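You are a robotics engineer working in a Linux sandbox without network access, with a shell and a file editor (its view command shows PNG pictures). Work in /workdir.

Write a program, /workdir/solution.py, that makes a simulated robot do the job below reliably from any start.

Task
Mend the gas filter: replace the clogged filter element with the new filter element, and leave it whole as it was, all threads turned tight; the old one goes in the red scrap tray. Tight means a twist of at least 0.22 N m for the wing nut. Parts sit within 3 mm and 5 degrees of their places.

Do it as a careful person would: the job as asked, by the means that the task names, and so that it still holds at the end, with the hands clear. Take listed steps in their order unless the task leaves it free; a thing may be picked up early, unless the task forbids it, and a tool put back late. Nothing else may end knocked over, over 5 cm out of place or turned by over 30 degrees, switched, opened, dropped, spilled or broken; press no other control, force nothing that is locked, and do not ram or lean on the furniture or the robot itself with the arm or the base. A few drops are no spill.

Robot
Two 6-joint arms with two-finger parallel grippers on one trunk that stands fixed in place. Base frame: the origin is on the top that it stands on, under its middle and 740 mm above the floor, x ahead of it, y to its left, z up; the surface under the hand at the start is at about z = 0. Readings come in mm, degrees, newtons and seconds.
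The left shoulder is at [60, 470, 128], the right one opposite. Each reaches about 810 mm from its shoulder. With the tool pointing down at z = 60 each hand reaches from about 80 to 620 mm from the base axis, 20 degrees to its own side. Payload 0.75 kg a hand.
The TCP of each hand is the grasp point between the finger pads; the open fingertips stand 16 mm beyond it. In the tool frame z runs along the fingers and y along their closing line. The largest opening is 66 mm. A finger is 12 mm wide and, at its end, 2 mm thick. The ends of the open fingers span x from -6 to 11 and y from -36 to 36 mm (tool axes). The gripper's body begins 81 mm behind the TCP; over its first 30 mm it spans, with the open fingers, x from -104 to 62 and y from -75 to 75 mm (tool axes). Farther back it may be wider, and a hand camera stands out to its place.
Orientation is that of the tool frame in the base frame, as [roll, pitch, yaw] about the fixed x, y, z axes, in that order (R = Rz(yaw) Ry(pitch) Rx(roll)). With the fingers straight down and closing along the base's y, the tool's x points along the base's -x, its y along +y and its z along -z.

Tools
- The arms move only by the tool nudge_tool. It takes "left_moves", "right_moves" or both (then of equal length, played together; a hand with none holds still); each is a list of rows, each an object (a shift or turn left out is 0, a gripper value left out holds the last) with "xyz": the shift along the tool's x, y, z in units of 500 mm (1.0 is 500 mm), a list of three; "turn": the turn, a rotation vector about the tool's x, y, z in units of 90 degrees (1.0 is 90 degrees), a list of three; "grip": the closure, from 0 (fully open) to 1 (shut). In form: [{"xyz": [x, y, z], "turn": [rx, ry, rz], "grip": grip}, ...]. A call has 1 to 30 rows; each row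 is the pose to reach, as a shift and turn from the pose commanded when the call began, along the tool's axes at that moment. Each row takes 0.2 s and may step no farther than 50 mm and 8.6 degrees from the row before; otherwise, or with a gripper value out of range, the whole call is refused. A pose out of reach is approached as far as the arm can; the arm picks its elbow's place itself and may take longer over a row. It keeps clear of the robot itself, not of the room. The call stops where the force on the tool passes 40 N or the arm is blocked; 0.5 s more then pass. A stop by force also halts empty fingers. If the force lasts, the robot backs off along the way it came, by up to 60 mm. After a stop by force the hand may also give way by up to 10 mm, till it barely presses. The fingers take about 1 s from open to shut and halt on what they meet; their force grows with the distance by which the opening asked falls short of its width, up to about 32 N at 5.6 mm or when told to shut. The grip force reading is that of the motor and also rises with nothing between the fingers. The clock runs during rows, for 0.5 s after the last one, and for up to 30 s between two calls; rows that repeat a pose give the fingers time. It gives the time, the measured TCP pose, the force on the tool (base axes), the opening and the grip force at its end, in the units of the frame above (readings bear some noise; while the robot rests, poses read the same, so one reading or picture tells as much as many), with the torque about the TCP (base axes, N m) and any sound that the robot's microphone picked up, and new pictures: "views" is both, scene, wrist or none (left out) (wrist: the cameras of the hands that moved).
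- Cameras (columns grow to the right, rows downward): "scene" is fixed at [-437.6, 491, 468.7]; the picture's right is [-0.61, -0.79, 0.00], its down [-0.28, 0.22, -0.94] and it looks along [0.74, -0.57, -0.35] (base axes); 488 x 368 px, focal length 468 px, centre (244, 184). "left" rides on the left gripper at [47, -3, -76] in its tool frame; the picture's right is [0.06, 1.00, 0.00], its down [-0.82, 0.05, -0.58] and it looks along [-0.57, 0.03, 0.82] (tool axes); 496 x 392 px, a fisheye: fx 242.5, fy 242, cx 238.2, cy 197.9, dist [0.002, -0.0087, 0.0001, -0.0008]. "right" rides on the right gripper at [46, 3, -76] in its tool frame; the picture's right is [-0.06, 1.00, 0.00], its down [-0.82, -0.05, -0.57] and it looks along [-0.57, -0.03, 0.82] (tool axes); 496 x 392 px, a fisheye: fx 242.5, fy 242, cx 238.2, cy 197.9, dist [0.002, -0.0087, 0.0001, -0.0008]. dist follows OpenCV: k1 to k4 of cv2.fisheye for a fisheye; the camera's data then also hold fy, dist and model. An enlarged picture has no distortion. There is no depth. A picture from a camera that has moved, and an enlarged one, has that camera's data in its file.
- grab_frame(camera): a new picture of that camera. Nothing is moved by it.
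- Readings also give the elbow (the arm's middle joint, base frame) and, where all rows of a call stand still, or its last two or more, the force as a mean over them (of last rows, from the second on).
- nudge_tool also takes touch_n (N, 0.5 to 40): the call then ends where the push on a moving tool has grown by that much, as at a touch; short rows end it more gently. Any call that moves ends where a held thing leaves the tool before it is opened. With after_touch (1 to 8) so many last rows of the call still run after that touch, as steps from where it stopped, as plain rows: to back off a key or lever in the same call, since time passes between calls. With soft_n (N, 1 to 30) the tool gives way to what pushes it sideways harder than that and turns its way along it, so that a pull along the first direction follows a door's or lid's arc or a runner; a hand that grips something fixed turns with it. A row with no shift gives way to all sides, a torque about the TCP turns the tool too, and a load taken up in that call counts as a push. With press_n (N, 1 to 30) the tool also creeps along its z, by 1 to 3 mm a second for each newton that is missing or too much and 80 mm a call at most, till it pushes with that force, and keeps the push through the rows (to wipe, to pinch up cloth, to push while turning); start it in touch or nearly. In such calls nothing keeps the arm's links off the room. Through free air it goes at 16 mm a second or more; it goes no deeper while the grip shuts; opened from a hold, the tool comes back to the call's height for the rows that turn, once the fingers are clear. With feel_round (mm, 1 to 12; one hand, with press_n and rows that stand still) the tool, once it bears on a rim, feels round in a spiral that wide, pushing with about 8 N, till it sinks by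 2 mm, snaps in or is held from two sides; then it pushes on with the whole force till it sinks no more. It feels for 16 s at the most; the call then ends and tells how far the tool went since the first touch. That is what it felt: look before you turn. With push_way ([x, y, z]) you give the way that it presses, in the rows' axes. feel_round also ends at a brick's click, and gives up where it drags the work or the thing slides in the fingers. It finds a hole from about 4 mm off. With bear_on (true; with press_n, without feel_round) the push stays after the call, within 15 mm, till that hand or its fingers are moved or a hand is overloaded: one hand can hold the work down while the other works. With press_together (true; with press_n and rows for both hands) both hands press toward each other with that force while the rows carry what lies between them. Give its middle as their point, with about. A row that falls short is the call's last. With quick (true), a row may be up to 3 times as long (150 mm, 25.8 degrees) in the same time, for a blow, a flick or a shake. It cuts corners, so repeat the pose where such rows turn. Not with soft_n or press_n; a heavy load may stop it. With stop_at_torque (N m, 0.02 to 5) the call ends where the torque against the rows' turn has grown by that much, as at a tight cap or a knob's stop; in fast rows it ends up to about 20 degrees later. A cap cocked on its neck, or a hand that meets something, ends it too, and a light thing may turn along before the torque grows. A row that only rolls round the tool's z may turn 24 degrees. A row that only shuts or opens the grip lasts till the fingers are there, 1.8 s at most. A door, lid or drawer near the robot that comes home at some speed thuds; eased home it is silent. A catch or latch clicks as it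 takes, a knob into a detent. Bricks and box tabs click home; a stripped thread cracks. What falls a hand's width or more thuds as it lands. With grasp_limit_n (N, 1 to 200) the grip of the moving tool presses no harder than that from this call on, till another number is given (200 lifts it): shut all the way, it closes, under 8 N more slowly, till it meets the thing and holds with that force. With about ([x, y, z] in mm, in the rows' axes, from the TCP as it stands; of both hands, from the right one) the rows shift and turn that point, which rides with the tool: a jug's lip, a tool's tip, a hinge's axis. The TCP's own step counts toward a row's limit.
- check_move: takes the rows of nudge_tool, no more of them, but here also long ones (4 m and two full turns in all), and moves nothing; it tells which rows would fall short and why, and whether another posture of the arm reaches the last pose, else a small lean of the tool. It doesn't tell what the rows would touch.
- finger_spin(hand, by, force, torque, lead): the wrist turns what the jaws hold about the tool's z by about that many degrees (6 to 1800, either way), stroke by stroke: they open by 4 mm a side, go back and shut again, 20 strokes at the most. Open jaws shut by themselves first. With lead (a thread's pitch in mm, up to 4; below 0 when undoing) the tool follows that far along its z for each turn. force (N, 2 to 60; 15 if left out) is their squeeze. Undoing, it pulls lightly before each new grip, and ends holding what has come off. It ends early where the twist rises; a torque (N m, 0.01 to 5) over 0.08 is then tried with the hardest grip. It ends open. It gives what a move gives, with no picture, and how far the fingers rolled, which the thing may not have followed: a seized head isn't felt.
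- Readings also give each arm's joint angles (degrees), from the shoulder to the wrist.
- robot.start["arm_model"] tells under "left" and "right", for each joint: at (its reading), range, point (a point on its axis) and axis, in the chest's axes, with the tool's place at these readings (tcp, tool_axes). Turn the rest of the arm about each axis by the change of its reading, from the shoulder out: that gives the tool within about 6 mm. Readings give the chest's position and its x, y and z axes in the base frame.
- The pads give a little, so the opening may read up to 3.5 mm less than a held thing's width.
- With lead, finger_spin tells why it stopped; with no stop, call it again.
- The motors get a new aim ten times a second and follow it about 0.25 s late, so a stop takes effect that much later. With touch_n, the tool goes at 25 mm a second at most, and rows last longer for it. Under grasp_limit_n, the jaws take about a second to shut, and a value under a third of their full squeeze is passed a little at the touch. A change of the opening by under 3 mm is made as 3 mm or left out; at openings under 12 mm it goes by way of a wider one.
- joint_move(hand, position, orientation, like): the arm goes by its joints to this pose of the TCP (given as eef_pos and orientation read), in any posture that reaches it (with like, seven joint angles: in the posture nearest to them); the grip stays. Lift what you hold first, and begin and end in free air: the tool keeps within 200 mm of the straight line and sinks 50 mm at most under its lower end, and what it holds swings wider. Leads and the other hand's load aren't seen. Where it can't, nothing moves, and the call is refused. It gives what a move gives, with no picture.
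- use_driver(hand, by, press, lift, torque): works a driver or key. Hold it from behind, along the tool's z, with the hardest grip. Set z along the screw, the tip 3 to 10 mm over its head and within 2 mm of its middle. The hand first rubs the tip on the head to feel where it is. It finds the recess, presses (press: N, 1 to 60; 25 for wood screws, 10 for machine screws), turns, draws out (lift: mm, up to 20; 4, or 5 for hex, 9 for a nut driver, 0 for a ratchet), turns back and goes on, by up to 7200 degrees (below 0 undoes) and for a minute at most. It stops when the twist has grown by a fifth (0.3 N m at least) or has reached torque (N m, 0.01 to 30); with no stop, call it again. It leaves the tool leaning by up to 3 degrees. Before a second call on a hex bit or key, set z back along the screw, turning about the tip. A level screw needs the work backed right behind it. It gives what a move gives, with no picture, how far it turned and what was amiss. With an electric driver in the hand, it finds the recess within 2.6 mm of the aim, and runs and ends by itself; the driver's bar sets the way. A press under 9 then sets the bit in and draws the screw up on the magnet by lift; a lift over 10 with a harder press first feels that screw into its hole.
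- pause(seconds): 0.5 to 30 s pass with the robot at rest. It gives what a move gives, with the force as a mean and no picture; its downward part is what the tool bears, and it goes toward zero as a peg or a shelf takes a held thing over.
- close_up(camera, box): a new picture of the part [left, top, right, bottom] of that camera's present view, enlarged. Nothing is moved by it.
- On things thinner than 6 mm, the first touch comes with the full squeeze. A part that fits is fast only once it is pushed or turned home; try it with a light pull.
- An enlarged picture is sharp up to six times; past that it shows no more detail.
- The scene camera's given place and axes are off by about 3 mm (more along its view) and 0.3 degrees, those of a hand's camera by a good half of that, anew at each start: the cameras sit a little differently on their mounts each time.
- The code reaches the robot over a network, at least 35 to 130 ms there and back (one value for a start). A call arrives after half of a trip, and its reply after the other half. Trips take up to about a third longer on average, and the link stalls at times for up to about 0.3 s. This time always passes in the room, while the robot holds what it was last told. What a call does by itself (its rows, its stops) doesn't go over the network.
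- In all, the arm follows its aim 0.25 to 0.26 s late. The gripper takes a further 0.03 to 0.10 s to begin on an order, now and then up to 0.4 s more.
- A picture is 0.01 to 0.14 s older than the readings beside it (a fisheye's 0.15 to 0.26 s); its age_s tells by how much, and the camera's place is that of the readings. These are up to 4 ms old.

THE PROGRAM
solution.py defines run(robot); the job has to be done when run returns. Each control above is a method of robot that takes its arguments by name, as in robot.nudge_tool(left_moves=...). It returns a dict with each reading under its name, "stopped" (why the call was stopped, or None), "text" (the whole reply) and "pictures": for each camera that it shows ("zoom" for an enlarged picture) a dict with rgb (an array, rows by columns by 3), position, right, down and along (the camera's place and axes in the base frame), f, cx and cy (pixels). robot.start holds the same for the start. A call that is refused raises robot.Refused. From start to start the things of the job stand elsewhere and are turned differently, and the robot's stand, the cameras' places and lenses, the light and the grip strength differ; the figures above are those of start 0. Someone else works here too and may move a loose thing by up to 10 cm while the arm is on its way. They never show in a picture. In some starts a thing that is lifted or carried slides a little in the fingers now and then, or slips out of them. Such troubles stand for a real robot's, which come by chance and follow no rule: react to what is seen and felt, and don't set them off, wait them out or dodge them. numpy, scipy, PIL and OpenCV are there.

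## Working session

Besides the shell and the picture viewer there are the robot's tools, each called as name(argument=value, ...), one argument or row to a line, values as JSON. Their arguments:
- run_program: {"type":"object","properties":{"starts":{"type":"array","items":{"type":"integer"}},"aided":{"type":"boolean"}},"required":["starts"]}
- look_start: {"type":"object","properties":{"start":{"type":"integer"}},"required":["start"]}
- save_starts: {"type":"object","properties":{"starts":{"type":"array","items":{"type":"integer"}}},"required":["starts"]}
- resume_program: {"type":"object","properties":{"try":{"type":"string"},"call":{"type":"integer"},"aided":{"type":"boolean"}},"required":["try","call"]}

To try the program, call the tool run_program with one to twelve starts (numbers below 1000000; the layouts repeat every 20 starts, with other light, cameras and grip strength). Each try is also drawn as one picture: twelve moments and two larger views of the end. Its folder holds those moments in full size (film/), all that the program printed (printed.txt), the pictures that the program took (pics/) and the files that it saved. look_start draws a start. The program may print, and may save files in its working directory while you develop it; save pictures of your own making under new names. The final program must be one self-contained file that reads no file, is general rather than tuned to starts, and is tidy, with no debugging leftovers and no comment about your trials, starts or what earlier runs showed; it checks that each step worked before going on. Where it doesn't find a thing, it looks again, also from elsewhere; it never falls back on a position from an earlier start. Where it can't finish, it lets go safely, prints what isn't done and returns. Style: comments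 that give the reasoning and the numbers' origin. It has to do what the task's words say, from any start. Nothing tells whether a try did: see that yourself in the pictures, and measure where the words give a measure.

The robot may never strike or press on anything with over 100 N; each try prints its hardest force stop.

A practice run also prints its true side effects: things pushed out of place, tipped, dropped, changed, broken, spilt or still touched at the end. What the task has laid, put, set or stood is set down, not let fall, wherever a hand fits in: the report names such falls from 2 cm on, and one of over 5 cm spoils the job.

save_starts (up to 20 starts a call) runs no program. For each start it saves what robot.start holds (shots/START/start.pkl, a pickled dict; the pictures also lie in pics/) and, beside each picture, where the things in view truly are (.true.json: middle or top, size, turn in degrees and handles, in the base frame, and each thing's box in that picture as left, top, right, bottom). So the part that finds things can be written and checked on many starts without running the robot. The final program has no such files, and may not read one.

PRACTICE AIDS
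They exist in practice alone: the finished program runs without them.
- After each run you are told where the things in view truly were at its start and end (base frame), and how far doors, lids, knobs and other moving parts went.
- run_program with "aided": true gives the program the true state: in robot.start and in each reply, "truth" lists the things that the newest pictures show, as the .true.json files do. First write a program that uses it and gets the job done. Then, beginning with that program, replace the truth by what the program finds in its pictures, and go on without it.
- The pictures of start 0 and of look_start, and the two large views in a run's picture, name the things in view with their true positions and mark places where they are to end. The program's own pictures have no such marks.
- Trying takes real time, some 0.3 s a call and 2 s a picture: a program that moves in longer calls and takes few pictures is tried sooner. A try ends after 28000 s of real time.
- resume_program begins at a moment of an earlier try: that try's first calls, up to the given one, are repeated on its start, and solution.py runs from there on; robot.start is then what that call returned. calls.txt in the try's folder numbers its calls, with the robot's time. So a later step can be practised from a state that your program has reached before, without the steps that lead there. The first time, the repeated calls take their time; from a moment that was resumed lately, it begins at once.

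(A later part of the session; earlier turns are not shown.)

```bash
cd /workdir && wc -l src/*.py dev/*.py && cat build.sh && cat src/10_geometry.py src/20_vision.py
```

```text
    81 src/10_geometry.py
   206 src/20_vision.py
    75 src/30_shapes.py
   228 src/40_hand.py
    56 src/45_room.py
   635 src/50_job.py
    33 dev/a1.py
    18 dev/a2.py
    46 dev/a3.py
    33 dev/a4.py
    26 dev/a5.py
    50 dev/arm.py
    64 dev/base.py
    14 dev/dm.py
    16 dev/e1.py
    15 dev/e2.py
    21 dev/e3.py
    24 dev/e4.py
    22 dev/e5.py
    26 dev/e6.py
    70 dev/e7.py
    57 dev/hook.py
    24 dev/kin.py
    21 dev/lib.py
    10 dev/main.py
    18 dev/plot.py
     8 dev/slides.py
    30 dev/tools.py
   120 dev/vis.py
  2047 total
cd /workdir; cat src/*.py dev/hook.py $1 > solution.py; python3 -m py_compile solution.py
import copy

import cv2
import numpy as np
from scipy import ndimage
from scipy.spatial.transform import Rotation

# ---------------------------------------------------------------- geometry
# Lengths are in mm and angles in degrees throughout.

DOWN = np.diag([-1.0, 1.0, -1.0])   # tool axes with the fingers straight down, closing along y
UP = np.array([0.0, 0.0, 1.0])


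def rotation(vector):
    return Rotation.from_rotvec(np.radians(vector)).as_matrix()


def rotvec(matrix):
    return np.degrees(Rotation.from_matrix(matrix).as_rotvec())


def about_z(angle):
    return rotation([0, 0, angle])


def wrap(angle, period=360):
    return (angle + period / 2) % period - period / 2


def upright(yaw):
    """Tool axes with the fingers straight down, turned counter-clockwise by yaw."""
    return about_z(yaw) @ DOWN


def yaw_of(axes):
    """The yaw of a hand that points down. It runs from -120 to 240, as the right wrist does ahead of the robot."""
    return 60 + wrap(np.degrees(np.arctan2(-axes[1, 0], -axes[0, 0])) - 60)


def swing(a, b):
    """The shortest turn that takes the unit vector a to b."""
    axis = np.cross(a, b)
    return rotation(axis / (np.linalg.norm(axis) + 1e-9) * angle_between(a, b))


def angle_between(a, b):
    return np.degrees(np.arctan2(np.linalg.norm(np.cross(a, b)), np.dot(a, b)))


def ramp(x, zero, one):
    return np.clip((x - zero) / (one - zero), 0, 1)


def at_height(point, z):
    return np.array([point[0], point[1], z], float)


def apart(a, b):
    """Distance as seen from above."""
    return np.linalg.norm((np.asarray(a) - b)[..., :2], axis=-1)


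def ring(r, z, x=0, y=0, n=48):
    a = np.arange(n) * 2 * np.pi / n
    return np.c_[x + r * np.cos(a), y + r * np.sin(a), np.full(n, float(z))]


def cylinder(r, z0, z1, x=0, y=0, n=48):
    return np.r_[ring(r, z0, x, y, n), ring(r, z1, x, y, n)]


def box(x0, x1, y0, y1, z0, z1):
    return np.array([[x, y, z] for x in (x0, x1) for y in (y0, y1) for z in (z0, z1)], float)


def rounded_box(x0, x1, y0, y1, z0, z1, r):
    ball = np.concatenate([ring(r * np.cos(a), r * np.sin(a), n=8) for a in np.radians([-80, -40, 0, 40, 80])])
    return (box(x0 + r, x1 - r, y0 + r, y1 - r, z0 + r, z1 - r)[:, None] + ball).reshape(-1, 3)


# ---------------------------------------------------------------- pictures

TABLE_RGB = np.array([80.0, 120.0, 122.0])   # each picture is scaled till the teal top reads this

# Linear colour mixes that fall across an edge; being linear, blur does not shift their steepest point.
CUES = {'teal': (-1, .5, .5), 'yellow': (.5, .5, -1), 'green': (-.5, 1, -.5), 'red': (1, -.5, -.5),
        'light': (1 / 3, 1 / 3, 1 / 3)}
CUES.update({'-' + name: tuple(-x for x in mix) for name, mix in list(CUES.items())})


def colour(names, rgb):
    """How well (0 to 1) pixels match one of the named colours. Hues are shares of the brightness,
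    so that shade does not change them; 'yellow' also takes in brass and wood."""
    r, g, b = rgb[..., 0], rgb[..., 1], rgb[..., 2]
    mean = (r + g + b) / 3
    s = mean + 10
    tests = {
        'teal': lambda: ramp((np.minimum(g, b) - r) / s, .10, .22) * ramp(np.abs(g - b) / s, .25, .15),
        'yellow': lambda: (ramp((np.minimum(r, g) - b) / s, .15, .32) * ramp((r - g) / s, -.1, 0)
                           * ramp((r - g) / s, .65, .5)),
        'green': lambda: ramp((g - np.maximum(r, b)) / s, .08, .2),
        'red': lambda: ramp((r - g) / s, .35, .6) * ramp((g - b) / s, .35, .2),
        'grey': lambda: ramp((rgb.max(-1) - rgb.min(-1)) / s, .25, .12) * ramp(mean, 38, 55),
        'brown': lambda: ramp((r - b) / s, .08, .18) * ramp((r - g) / s, .55, .4) * ramp(mean, 125, 100),
        'dark': lambda: ramp(mean, 60, 40),
        'any': lambda: np.ones_like(mean),
    }
    return np.max([1 - tests[n[1:]]() if n[0] == '-' else tests[n]() for n in names.split()], axis=0)


class View:
    """A picture, balanced on the table's colour, and the pose of its camera."""

    def __init__(self, picture, gain=(1, 1, 1)):
        self.pos = np.array(picture['position'], float)
        u, _, vt = np.linalg.svd(np.c_[picture['right'], picture['down'], picture['along']])
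        self.axes = u @ vt
        self.f = np.array([picture['f'], picture.get('fy', picture['f'])])
        self.centre = np.array([picture['cx'], picture['cy']]) - 0.5   # pixel middles lie on whole numbers here
        self.dist = picture['dist'] if picture.get('model') == 'fisheye' else None
        rgb = picture['rgb'].astype(np.float32)
        few = rgb[::3, ::3]
        table = colour('teal', few) > 0.5
        self.gain = TABLE_RGB / np.median(few[table], axis=0) if table.mean() > 0.05 else np.array(gain)
        self.rgb = (rgb * self.gain).astype(np.float32)
        self.size = np.array(rgb.shape[1::-1])

    def moved(self, change, pivot):
        """The same picture with its camera shifted by change[:3] and turned by change[3:] about pivot."""
        other, turn = copy.copy(self), rotation(change[3:6])
        other.pos, other.axes = pivot + change[:3] + turn @ (self.pos - pivot), turn @ self.axes
        return other

    def _bend(self, angle):
        return 1 + sum(k * angle ** (2 * i + 2) for i, k in enumerate(self.dist))

    def project(self, points):
        d = (np.atleast_2d(points) - self.pos) @ self.axes
        if self.dist is None:
            return self.centre + self.f * d[:, :2] / np.maximum(d[:, 2:], 1e-3)
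        r = np.hypot(d[:, 0], d[:, 1]) + 1e-9
        angle = np.minimum(np.arctan2(r, d[:, 2]), 1.5)
        return self.centre + self.f * d[:, :2] * (angle * self._bend(angle) / r)[:, None]

    def scale(self, point):
        """Pixels a mm at that point."""
        return self.f[0] / np.linalg.norm(point - self.pos)

    def rays(self, pixels):
        x = (np.atleast_2d(pixels) - self.centre) / self.f
        if self.dist is None:
            d = np.c_[x, np.ones(len(x))]
        else:
            angle = bent = np.linalg.norm(x, axis=1) + 1e-9
            for _ in range(5):
                angle = bent / self._bend(angle)
            d = np.c_[x * (np.sin(angle) / bent)[:, None], np.cos(angle)]
        return (d / np.linalg.norm(d, axis=1)[:, None]) @ self.axes.T

    def on_plane(self, pixels, z):
        d = self.rays(pixels)
        return self.pos + d * ((z - self.pos[2]) / np.minimum(d[:, 2], -1e-3))[:, None]

    def shows(self, pixels, margin=3):
        inside = ((pixels >= margin) & (pixels <= self.size - 1 - margin)).all(-1)
        if self.dist is not None:   # the fisheye's circle ends at about 1 rad from its axis
            inside &= np.linalg.norm((pixels - self.centre) / self.f, axis=-1) < 0.98
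        return inside

    def sample(self, pixels):
        flat = pixels.reshape(-1, 2).astype(np.float32)
        padded = np.r_[flat, np.zeros((-len(flat) % 1000, 2), np.float32)].reshape(-1, 1000, 2)
        rgb = cv2.remap(self.rgb, padded, None, cv2.INTER_LINEAR)
        return rgb.reshape(-1, 3)[:len(flat)].reshape(pixels.shape[:-1] + (3,))

    def match(self, names, points):
        """How well the picture shows that colour at each of these points in space (0 outside it)."""
        pixels = self.project(points.reshape(-1, 3))
        return (colour(names, self.sample(pixels)) * self.shows(pixels)).reshape(points.shape[:-1])

    def blobs(self, mask, least=12):
        """The pixels (column, row) of each connected patch of the mask, the largest first."""
        labels, _ = ndimage.label(mask)
        found = [np.argwhere(labels[where] == k + 1)[:, ::-1] + [where[1].start, where[0].start]
                 for k, where in enumerate(ndimage.find_objects(labels))]
        return sorted((b for b in found if len(b) >= least), key=len, reverse=True)


class Edges:
    """Where a picture shows the outline of a convex solid, searched within `reach` pixels of where it
    is expected. An edge counts only with the right colours on both sides, which rules out hidden stretches."""

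    def __init__(self, view, solid, inside, outside, cue, reach):
        self.a, self.b, self.share = self._outline(view, solid)
        points = self.points(solid)
        pixels = view.project(points)
        along = view.project(points + (solid[self.b] - solid[self.a]) * 1e-3) - pixels
        along /= np.linalg.norm(along, axis=1)[:, None] + 1e-12
        self.normal, self.pixels, self.weight = np.c_[along[:, 1], -along[:, 0]], pixels, np.zeros(len(pixels))
        seen = view.shows(pixels)
        self.expected = int(seen.sum())
        if not self.expected:
            self._keep(seen)
            return
        steps = np.arange(-2 * (reach + 4), 2 * (reach + 4) + 1) / 2   # half-pixel steps, outward
        profile = np.mean([view.sample((pixels + along * k)[:, None] + self.normal[:, None] * steps[:, None])
                           for k in (-1, 0, 1)], axis=0)
        fall = profile[:, 6:-10] - profile[:, 10:-6] + 0.5 * (profile[:, 7:-9] - profile[:, 9:-7])
        fall = np.sqrt((fall ** 2).mean(-1)) if cue == 'any' else fall @ np.array(CUES[cue])
        gate = (ndimage.uniform_filter1d(colour(inside, profile), 3, axis=1)[:, 3:-13]
                * ndimage.uniform_filter1d(colour(outside, profile), 3, axis=1)[:, 13:-3])
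        steps = steps[8:-8]
        score = fall * gate * (1 - 0.3 * (steps / reach) ** 2)
        row, k, last = np.arange(len(pixels)), score.argmax(1), len(steps) - 1
        for _ in range(3):   # the gate may pull the best score off the steepest point: climb to it
            near = np.clip(k[:, None] + [-1, 0, 1], 0, last)
            k = near[row, fall[row[:, None], near].argmax(1)]
        good = seen & (k > 0) & (k < last) & (score.max(1) > 8)   # 8: above the cameras' grain
        k = np.clip(k, 1, last - 1)
        left, top, right = fall[row, k - 1], fall[row, k], fall[row, k + 1]
        offset = steps[k] + 0.25 * np.clip((left - right) / np.minimum(left - 2 * top + right, -1e-6), -1, 1)
        self.pixels, self.weight = pixels + self.normal * offset[:, None], np.minimum(score.max(1) / 20, 1)
        self._keep(good)

    @staticmethod
    def _outline(view, solid):
        """Points 4 pixels apart round the silhouette, each as two corners and a share of the way between."""
        d = solid - view.pos
        ahead = d.mean(0) / np.linalg.norm(d.mean(0))
        right = np.cross(view.axes[:, 1], ahead)
        right /= np.linalg.norm(right)
        flat = np.c_[d @ right, d @ np.cross(ahead, right)] / np.maximum(d @ ahead, 1)[:, None]
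        a = cv2.convexHull((flat * 1000).astype(np.float32), returnPoints=False)[:, 0]
        b = np.roll(a, -1)
        length = np.clip(np.linalg.norm(view.project(solid[b]) - view.project(solid[a]), axis=1), 1e-6, 1500)
        start = np.r_[0, np.cumsum(length)]
        place = np.arange(2, start[-1], 4)
        k = np.searchsorted(start, place, side='right') - 1
        return a[k], b[k], ((place - start[k]) / length[k])[:, None]

    def _keep(self, which):
        for name in ('a', 'b', 'share', 'pixels', 'normal', 'weight'):
            setattr(self, name, getattr(self, name)[which])

    def points(self, solid):
        return solid[self.a] * (1 - self.share) + solid[self.b] * self.share

    def misses(self, view, solid):
        return ((view.project(self.points(solid)) - self.pixels) * self.normal).sum(1)


class Fit:
    """Fits the numbers x so that model outlines lie on a picture's edges, from coarse to fine.
    scene(x) lists (view, solid, colour inside, colour outside, cue); x is held to its start within sigma."""

    def __init__(self, scene, start, sigma, reaches):
        start, prior = np.array(start, float), np.diag(1 / np.array(sigma, float) ** 2)
        x = start.copy()
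        for reach in reaches:
            edges = [Edges(*part, reach) for part in scene(x)]
            weight = np.concatenate([e.weight for e in edges])

            def misses(y):
                return np.concatenate([e.misses(*part[:2]) for e, part in zip(edges, scene(y))])

            for round_ in range(4):
                miss = misses(x)
                if round_ % 2 == 0:
                    slope = np.stack([(misses(x + 0.01 * unit) - miss) / 0.01 for unit in np.eye(len(x))], 1)
                width = max(0.6, 0.6 * reach / (round_ + 1))   # edges much farther off are something else's
                w = weight / (1 + (miss / width) ** 2) ** 2 / max(width, 1) ** 2
                self.information = slope.T @ (slope * w[:, None]) + prior
                x -= np.linalg.solve(self.information, slope.T @ (w * miss) + prior @ (x - start))
        self.x, self.edges, self.parts = x, edges, scene(x)
        # An edge is hit within 1.2 pixels or, from close by, within the 0.3 mm that the shapes are good to.
        self.hits = np.array([(np.abs(e.misses(view, solid)) < max(1.2, 0.3 * view.scale(solid[0]))).sum()
                              for e, (view, solid, *_) in zip(edges, self.parts)])
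        self.shares = self.hits / np.maximum([e.expected for e in edges], 1)
        self.spread = np.sqrt(np.diag(np.linalg.inv(self.information)))


def placed(view, shape, origin, axes=np.eye(3)):
    """The parts of a shape, put at that pose, as Fit takes them."""
    return [(view, solid @ axes.T + origin, *colours) for solid, *colours in shape]
```

```bash
cd /workdir && cat src/30_shapes.py src/40_hand.py
```

```text
# ---------------------------------------------------------------- the things
# Each shape lists convex solids with the colours inside and outside their outline and the cue of that edge.
# Sizes are measured from enlarged pictures, to about 0.2 mm.

# The fixed valve: origin on the table under the stud, y toward the green coil.
VALVE = [(box(-50, 50, -75, 125, 0, 4.4), 'grey dark', 'teal', '-teal'),                        # plate
         (cylinder(6.3, 79.9, 85.1, 0, 72.3, n=6), 'yellow', 'green', 'red'),                   # coil's nut
         (cylinder(28.8, 45, 60.5), 'yellow', 'grey dark teal', 'yellow'),                      # cup
         (box(-19.5, 19.5, -30.7, 97.5, 20.8, 45.8), 'yellow', 'grey dark teal', 'yellow'),     # body
         (rounded_box(-16.9, 16.9, 55.6, 89.2, 46, 79.5, 3.4), 'green', 'grey dark', 'green')]  # coil
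VALVE += [(cylinder(6.35, 4.4, 6.2, x, y, n=24), 'yellow', 'grey dark', 'yellow')               # bolts' washers
          for x in (-37.1, 37.1) for y in (-60.05, 110.4)]

CUP_FLOOR, BOWL_TOP, NUT_SEAT, STUD_TOP = 54, 100, 102.7, 109   # heights over the table
PEG_FOOT, PEG_TOP = 21, 25                                      # the same on the washer's stand

TIP = 16     # the fingertips stand this far beyond the TCP
PAD_X = 3.5  # and their middle lies this far along the tool's x


def finger_shape(opening, length=22):
    """The wedge-shaped ends of both fingers, in the tool frame: 10 mm wide and 1.6 thick at the tip."""
    return [(np.array([[PAD_X + side * (5 + 0.185 * up), sign * (opening / 2 + outer * (1.6 + 0.474 * up)), TIP - up]
                       for up in (0, length) for side in (-1, 1) for outer in (0, 1)]), 'grey dark', 'teal', '-teal')
            for sign in (-1, 1)]


class Thing:
    """How a thing looks and is held, and where it was last seen. Its origin is the middle of its foot.
    marks: rings (colour, radius, height) that pick it out in a wide picture; shape: its outlines, for Fit;
    width: the opening that it is held with; tips: how far over its foot the fingertips go."""

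    def __init__(self, name, radius, height, marks, shape, width=0, tips=0, squeeze=0):
        self.name, self.radius, self.height, self.marks, self.shape = name, radius, height, marks, shape
        self.width, self.tips, self.squeeze = width, tips, squeeze
        self.place, self.yaw = None, 0.0
        self.on_stud = False
        self.grip = None   # while it is held: its origin and axes in the tool frame


def element(name, face):
    return Thing(name, 17, 32, [(face, 12.3, 32), ('-' + face, 3, 32), ('teal', 30, 32)],
                 [(ring(15.15, 32), face, '-' + face, 'yellow'), (ring(9.45, 32), '-' + face, face, '-yellow'),
                  (cylinder(17, 0, 31.5), '-teal', 'teal', '-teal')], width=32.7, tips=15, squeeze=15)


def wing_nut():
    """Its steel sides mirror the table, so only the faces that look upward are used. The wings lie along x."""
    return Thing('wing nut', 18, 19, [('grey', 5.2, 9), ('teal dark', 1, 9), ('teal', 12, 9)],
                 [(np.r_[ring(7.5, 8.2), ring(6.7, 9)], 'grey', 'teal dark', '-teal'),
                  (ring(3.3, 9), 'any', '-teal', 'any')]
                 + [(box(side * 10.9, side * 16.8, -1.4, 1.4, 19.2, 19.2), '-teal', 'any', 'any') for side in (-1, 1)],
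                 width=13.2, tips=1.5, squeeze=200)


def fibre_washer():
    return Thing('washer', 11, 2.5, [('red', 7.5, 2.5), ('-red', 15, 2.5), ('-red', 1, 2.5)],
                 [(cylinder(10.95, 0, 2.4), 'red', '-red', 'red')], width=20.4, tips=-4.5, squeeze=18)


def filter_bowl():
    return Thing('bowl', 24, 46, [('grey', 18, 39), ('grey', 11, 39), ('teal', 31, 39)],
                 [(np.r_[ring(24.05, 38.3), ring(23.4, 39)], 'grey', 'teal dark', '-teal'),
                  (ring(3.45, 46), 'any', '-teal', 'any')], width=47.1, tips=20, squeeze=28)


def washer_stand():
    return Thing('washer stand', 35, 25, [('yellow', 19, 12), ('teal', 43, 6)],
                 [(box(-25, 25, -25, 25, 0, 11.7), 'yellow', 'teal', '-teal')])


def scrap_tray():
    return Thing('scrap tray', 85, 30, [], [])


# ---------------------------------------------------------------- one arm

class Trouble(Exception):
    """A step did not work."""


class Blocked(Trouble):
    """The hand did not get where it was sent."""


class Lost(Trouble):
    """The fingers no longer hold what they held."""


class Chain:
    """The six turning joints of an arm, from robot.start['arm_model']."""
    USED = [0, 1, 3, 4, 5, 6]   # the third of the seven readings is a joint that this arm lacks

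    def __init__(self, start, side):
        model, chest = start['arm_model'][side], np.array(start['chest position'])
        self.zero, self.limits = np.array(model['at'])[self.USED], np.array(model['range'])[self.USED]
        self.points, self.axes = np.array(model['point'])[self.USED] + chest, np.array(model['axis'])[self.USED]
        self.axes /= np.linalg.norm(self.axes, axis=1)[:, None]
        u, _, vt = np.linalg.svd(np.array(model['tool_axes']).T)
        self.tcp, self.tool = np.array(model['tcp']) + chest, u @ vt

    def forward(self, q):
        """The TCP, the tool's axes, and their change per degree of each joint."""
        turn, shift, axes, points = np.eye(3), np.zeros(3), [], []
        for axis, point, joint in zip(self.axes, self.points, rotation(self.axes * (q - self.zero)[:, None])):
            axes.append(turn @ axis)
            points.append(turn @ point + shift)
            turn, shift = turn @ joint, shift + turn @ (point - joint @ point)
        tcp = turn @ self.tcp + shift
        return tcp, turn @ self.tool, np.r_[np.radians(np.cross(axes, tcp - np.array(points))).T, np.array(axes).T]

    def inverse(self, tcp, axes, q):
        """The joints for that pose, from q on; None where it is out of reach."""
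        q = np.array(q, float)
        for _ in range(60):
            p, turn, jacobian = self.forward(q)
            miss = np.r_[tcp - p, rotvec(axes @ turn.T)]
            if np.abs(miss).max() < 1e-3:
                return q
            step = np.linalg.solve(jacobian.T @ jacobian + 1e-4 * np.eye(6), jacobian.T @ miss)
            q += step * min(1, 20 / np.abs(step).max())
        return None


class Hand:
    """Moves one hand to true poses. The readings are off by up to 12 degrees and 15 mm, but mostly by fixed
    offsets of the joints, which are learnt from the hand camera's pictures of the valve (see `learn`)."""

    # What is learnt, and how large it may be: six joint offsets, a shift of the arm, one of the tool,
    # and the sag of shoulder and elbow with the reach.
    ERROR_SIZE = np.array([4, 2, 2, 6, 5, 5, 20, 20, 8, 0.7, 0.7, 0.7, 0.4, 0.4])
    PLAY = np.array([0.05, 0.04, 0.04, 0.06, 0.06, 0.2])   # what is left over, degrees a joint

    def __init__(self, robot, side):
        self.robot, self.side, self.chain = robot, side, Chain(robot.start, side)
        self.errors, self.play, self.sightings = np.zeros(len(self.ERROR_SIZE)), np.zeros(6), []
        # Friction leaves each joint behind its command by up to `band`; `slack` is by how much just now.
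        self.band, self.slack = np.array([0.15, 0.6, 0.27, 0.18, 0.13, 0.1]), np.zeros(6)
        self.note(robot.start)
        first = View(robot.start['pictures'][side])
        self.gain, self.lens = first.gain, first
        self.mount, self.mount_axes = self.read_axes.T @ (first.pos - self.read_pos), self.read_axes.T @ first.axes

    # ---- readings

    def note(self, reply):
        key = self.side + '_'
        self.read_pos = np.array(reply[key + 'eef_pos'], float)
        self.read_axes = Rotation.from_euler('xyz', reply[key + 'orientation'], degrees=True).as_matrix()
        self.force, self.torque = np.array(reply[key + 'wrist_force']), np.array(reply[key + 'ft_torque'])
        self.opening, self.reply = reply[key + 'gripper_width'], reply
        self.q = np.array(reply[key + 'joint angles'])[Chain.USED]
        self._sharpen()
        return reply

    def _sharpen(self):
        """The joints read to 0.1 degree, nearly 1 mm at the hand; the pose reads finer, so take them from it."""
        q = self.chain.inverse(self.read_pos, self.read_axes, self.q)
        if q is not None and np.abs(q - self.q).max() < 2:
            self.q = q
        self.pos, self.axes, _ = self.true_pose(self.q + self.play)

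    def true_pose(self, q):
        """The true TCP and axes at these joint readings, and their change with each learnt error."""
        e, (p, _, _) = self.errors, self.chain.forward(q)
        reach = np.hypot(*(p - self.chain.points[0])[:2]) / 400 - 1
        p, axes, jacobian = self.chain.forward(q + e[:6] + np.r_[0, e[12:] * reach, 0, 0, 0])
        slope = np.c_[jacobian, np.eye(6, 3), np.eye(6, 3) @ axes, jacobian[:, 1:3] * reach]
        return p + e[6:9] + axes @ e[9:12], axes, slope

    def joints_for(self, pos, axes, near=None):
        """The joint readings at which the hand truly has that pose; None where it is out of reach."""
        e, near = self.errors, self.q if near is None else near
        q = self.chain.inverse(pos - e[6:9] - axes @ e[9:12], axes, near + e[:6])
        if q is None:
            return None
        reach = np.hypot(*(self.chain.forward(q - e[:6])[0] - self.chain.points[0])[:2]) / 400 - 1
        return q - e[:6] - np.r_[0, e[12:] * reach, 0, 0, 0] - self.play

    def reaches(self, pos, axes):
        """Whether the arm gets there with the elbow still bent (it spans 606 mm to the wrist, which is
        200 mm behind the TCP) and the joints clear of their limits."""
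        out = pos - 200 * axes[:, 2] - self.chain.points[1]
        if np.linalg.norm(out) > 596:
            return False
        heading = np.degrees(np.arctan2(out[1], out[0]))
        q = self.joints_for(pos, axes, np.array([heading, 15, 70, 0, 90, wrap(heading - yaw_of(axes))]))
        return q is not None and (q > self.chain.limits[:, 0] + 3).all() and (q < self.chain.limits[:, 1] - 3).all()

    def learn(self, pos, axes, information):
        """Takes in a sighting of the hand's true pose and fits the errors to all sightings so far."""
        self.sightings.append((self.q.copy(), pos, axes, np.linalg.inv(information)))
        for _ in range(4 if len(self.sightings) < 6 else 2):
            normal, pull = np.diag(1 / self.ERROR_SIZE ** 2), -self.errors / self.ERROR_SIZE ** 2
            for q, seen_pos, seen_axes, blur in self.sightings:
                p, turn, slope = self.true_pose(q)
                miss = np.r_[seen_pos - p, rotvec(seen_axes @ turn.T)]
                loose = slope[:, :6] * self.PLAY ** 2
                weight = np.linalg.inv(blur + loose @ slope[:, :6].T)
                trust = 1 / (1 + miss @ weight @ miss / 30) if len(self.sightings) > 3 else 1
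                normal, pull = normal + trust * slope.T @ weight @ slope, pull + trust * slope.T @ weight @ miss
            self.errors = self.errors + np.linalg.solve(normal, pull)
        self.play = loose.T @ weight @ miss   # what the newest sighting still differs by holds for here and now
        self._sharpen()

    # ---- pictures

    def view_from(self, view, pos, axes):
        view = copy.copy(view)
        view.pos, view.axes = pos + axes @ self.mount, axes @ self.mount_axes
        return view

    def here(self, view):
        return self.view_from(view, self.pos, self.axes)

    def look(self, points=None, margin=10):
        """A picture of the hand's camera, placed at its true pose; with points, enlarged to show these."""
        self.rest()   # a picture is up to 0.26 s older than the readings
        if points is None:
            reply = self.robot.grab_frame(camera=self.side)
        else:
            pixels = self.here(self.lens).project(points)
            low = np.clip(pixels.min(0) - margin, 0, self.lens.size - 40)
            high = np.clip(pixels.max(0) + margin, low + 40, self.lens.size)
            reply = self.robot.close_up(camera=self.side, box=[int(v) for v in (*low, *high)])
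        view = View(next(iter(reply['pictures'].values())), self.gain)
        self.gain = view.gain
        return self.here(view)

    def rest(self, seconds=0.5):
        self.note(self.robot.pause(seconds=seconds))

    # ---- moves

    def nudge(self, rows, **options):
        reply = self.note(self.robot.nudge_tool(**{self.side + '_moves': rows}, **options))
        if reply['stopped']:   # the robot then takes the measured pose as its command
            self.slack = np.zeros(6)
            if 'left the tool' in reply['stopped']:
                raise Lost('a part slipped out of the fingers')
        return reply

    def row(self, pos, axes):
        """The row that leads from the pose read now to another pose in the readings' frame."""
        return {'xyz': list(self.read_axes.T @ (pos - self.read_pos) / 500),
                'turn': list(rotvec(self.read_axes.T @ axes) / 90)}

    def step(self, pos, axes, pace=25, **options):
        """One straight move, `pace` mm a row at most. Each joint is told to go farther by its slack."""
        start = self.q.copy()
        goal = self.joints_for(pos, axes)
        near = self.joints_for(0.9 * pos + 0.1 * self.pos, rotation(0.1 * rotvec(self.axes @ axes.T)) @ axes, goal)
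        if goal is None or near is None:
            raise Trouble('a place is out of reach')
        change = goal - start
        way = np.sign(np.where(np.abs(change) > 2, goal - near, change))
        wanted = ramp(np.abs(change), 0.03, 0.12)   # smaller changes drown in the motors' jitter
        command = change + wanted * (way * self.band - self.slack)
        end = self.row(*self.chain.forward(start + command)[:2])
        shift, turn = np.array(end['xyz']), np.array(end['turn'])
        n = int(np.clip(np.ceil(max(np.linalg.norm(shift) * 500 / pace, np.linalg.norm(turn) * 90 / 7)), 1, 30))
        self.play = self.play * (0.8 if np.abs(change).max() < 3 else 0)
        reply = self.nudge([{'xyz': list(shift * k / n), 'turn': list(turn * k / n)} for k in range(1, n + 1)],
                           **options)
        went = self.q - start
        slack = self.slack + command - went
        if reply['stopped']:
            return reply['stopped']
        turned_back = (np.abs(change) > 0.3) & (np.abs(change).max() < 8) & (way * self.slack < -0.5 * self.band)
        self.band += 0.2 * turned_back * (np.clip((slack - self.slack) * way / 2, 0.05, 1.2) - self.band)
        ran = (went * way > 0.25) | (np.abs(change) > 2)
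        self.slack = np.where(ran, way * self.band, np.clip(slack, -self.band, self.band))
        return None

    def go(self, pos, axes, within=3.0, z_within=None, tries=10, pace=25):
        """Through free air to a pose. Each move lands about 1 mm off at random, so it is repeated till it is good."""
        for k in range(tries):
            miss = pos - self.pos
            if k > 1 and np.linalg.norm(miss) > 4: log('      miss', k, miss, self.force, self.q)
            if k > 1 and np.linalg.norm(miss) > 4 and self.force @ miss / np.linalg.norm(miss) < -18:
                raise Blocked('the hand met something on its way')
            if (np.hypot(*miss[:2]) < within and abs(miss[2]) < (z_within or max(within, 1.2))
                    and np.linalg.norm(rotvec(axes @ self.axes.T)) < max(0.8, within / 2)):
                return
            stopped = self.step(pos, axes, pace)
            if stopped:
                raise Blocked('the hand met something on its way: ' + stopped)

    def relax(self):
        """Takes the slack out of the commands. Else the joints creep on, the shoulder by up to 5 mm at the hand."""
        self.nudge([self.row(*self.chain.forward(self.q - self.slack)[:2])])
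        self.slack = np.zeros(6)

    def roll(self, angle, pace=22.5, **options):
        """Turns the wrist alone, clockwise seen from above."""
        n = int(np.ceil(abs(angle) / pace))
        self.play = self.play * 0.8
        return self.nudge([{'turn': [0, 0, angle * k / n / 90]} for k in range(1, n + 1)], **options)['stopped']

    def set_opening(self, width, **options):
        return self.nudge([{'grip': float(np.clip(1 - width / 66, 0, 1))}], **options)
```

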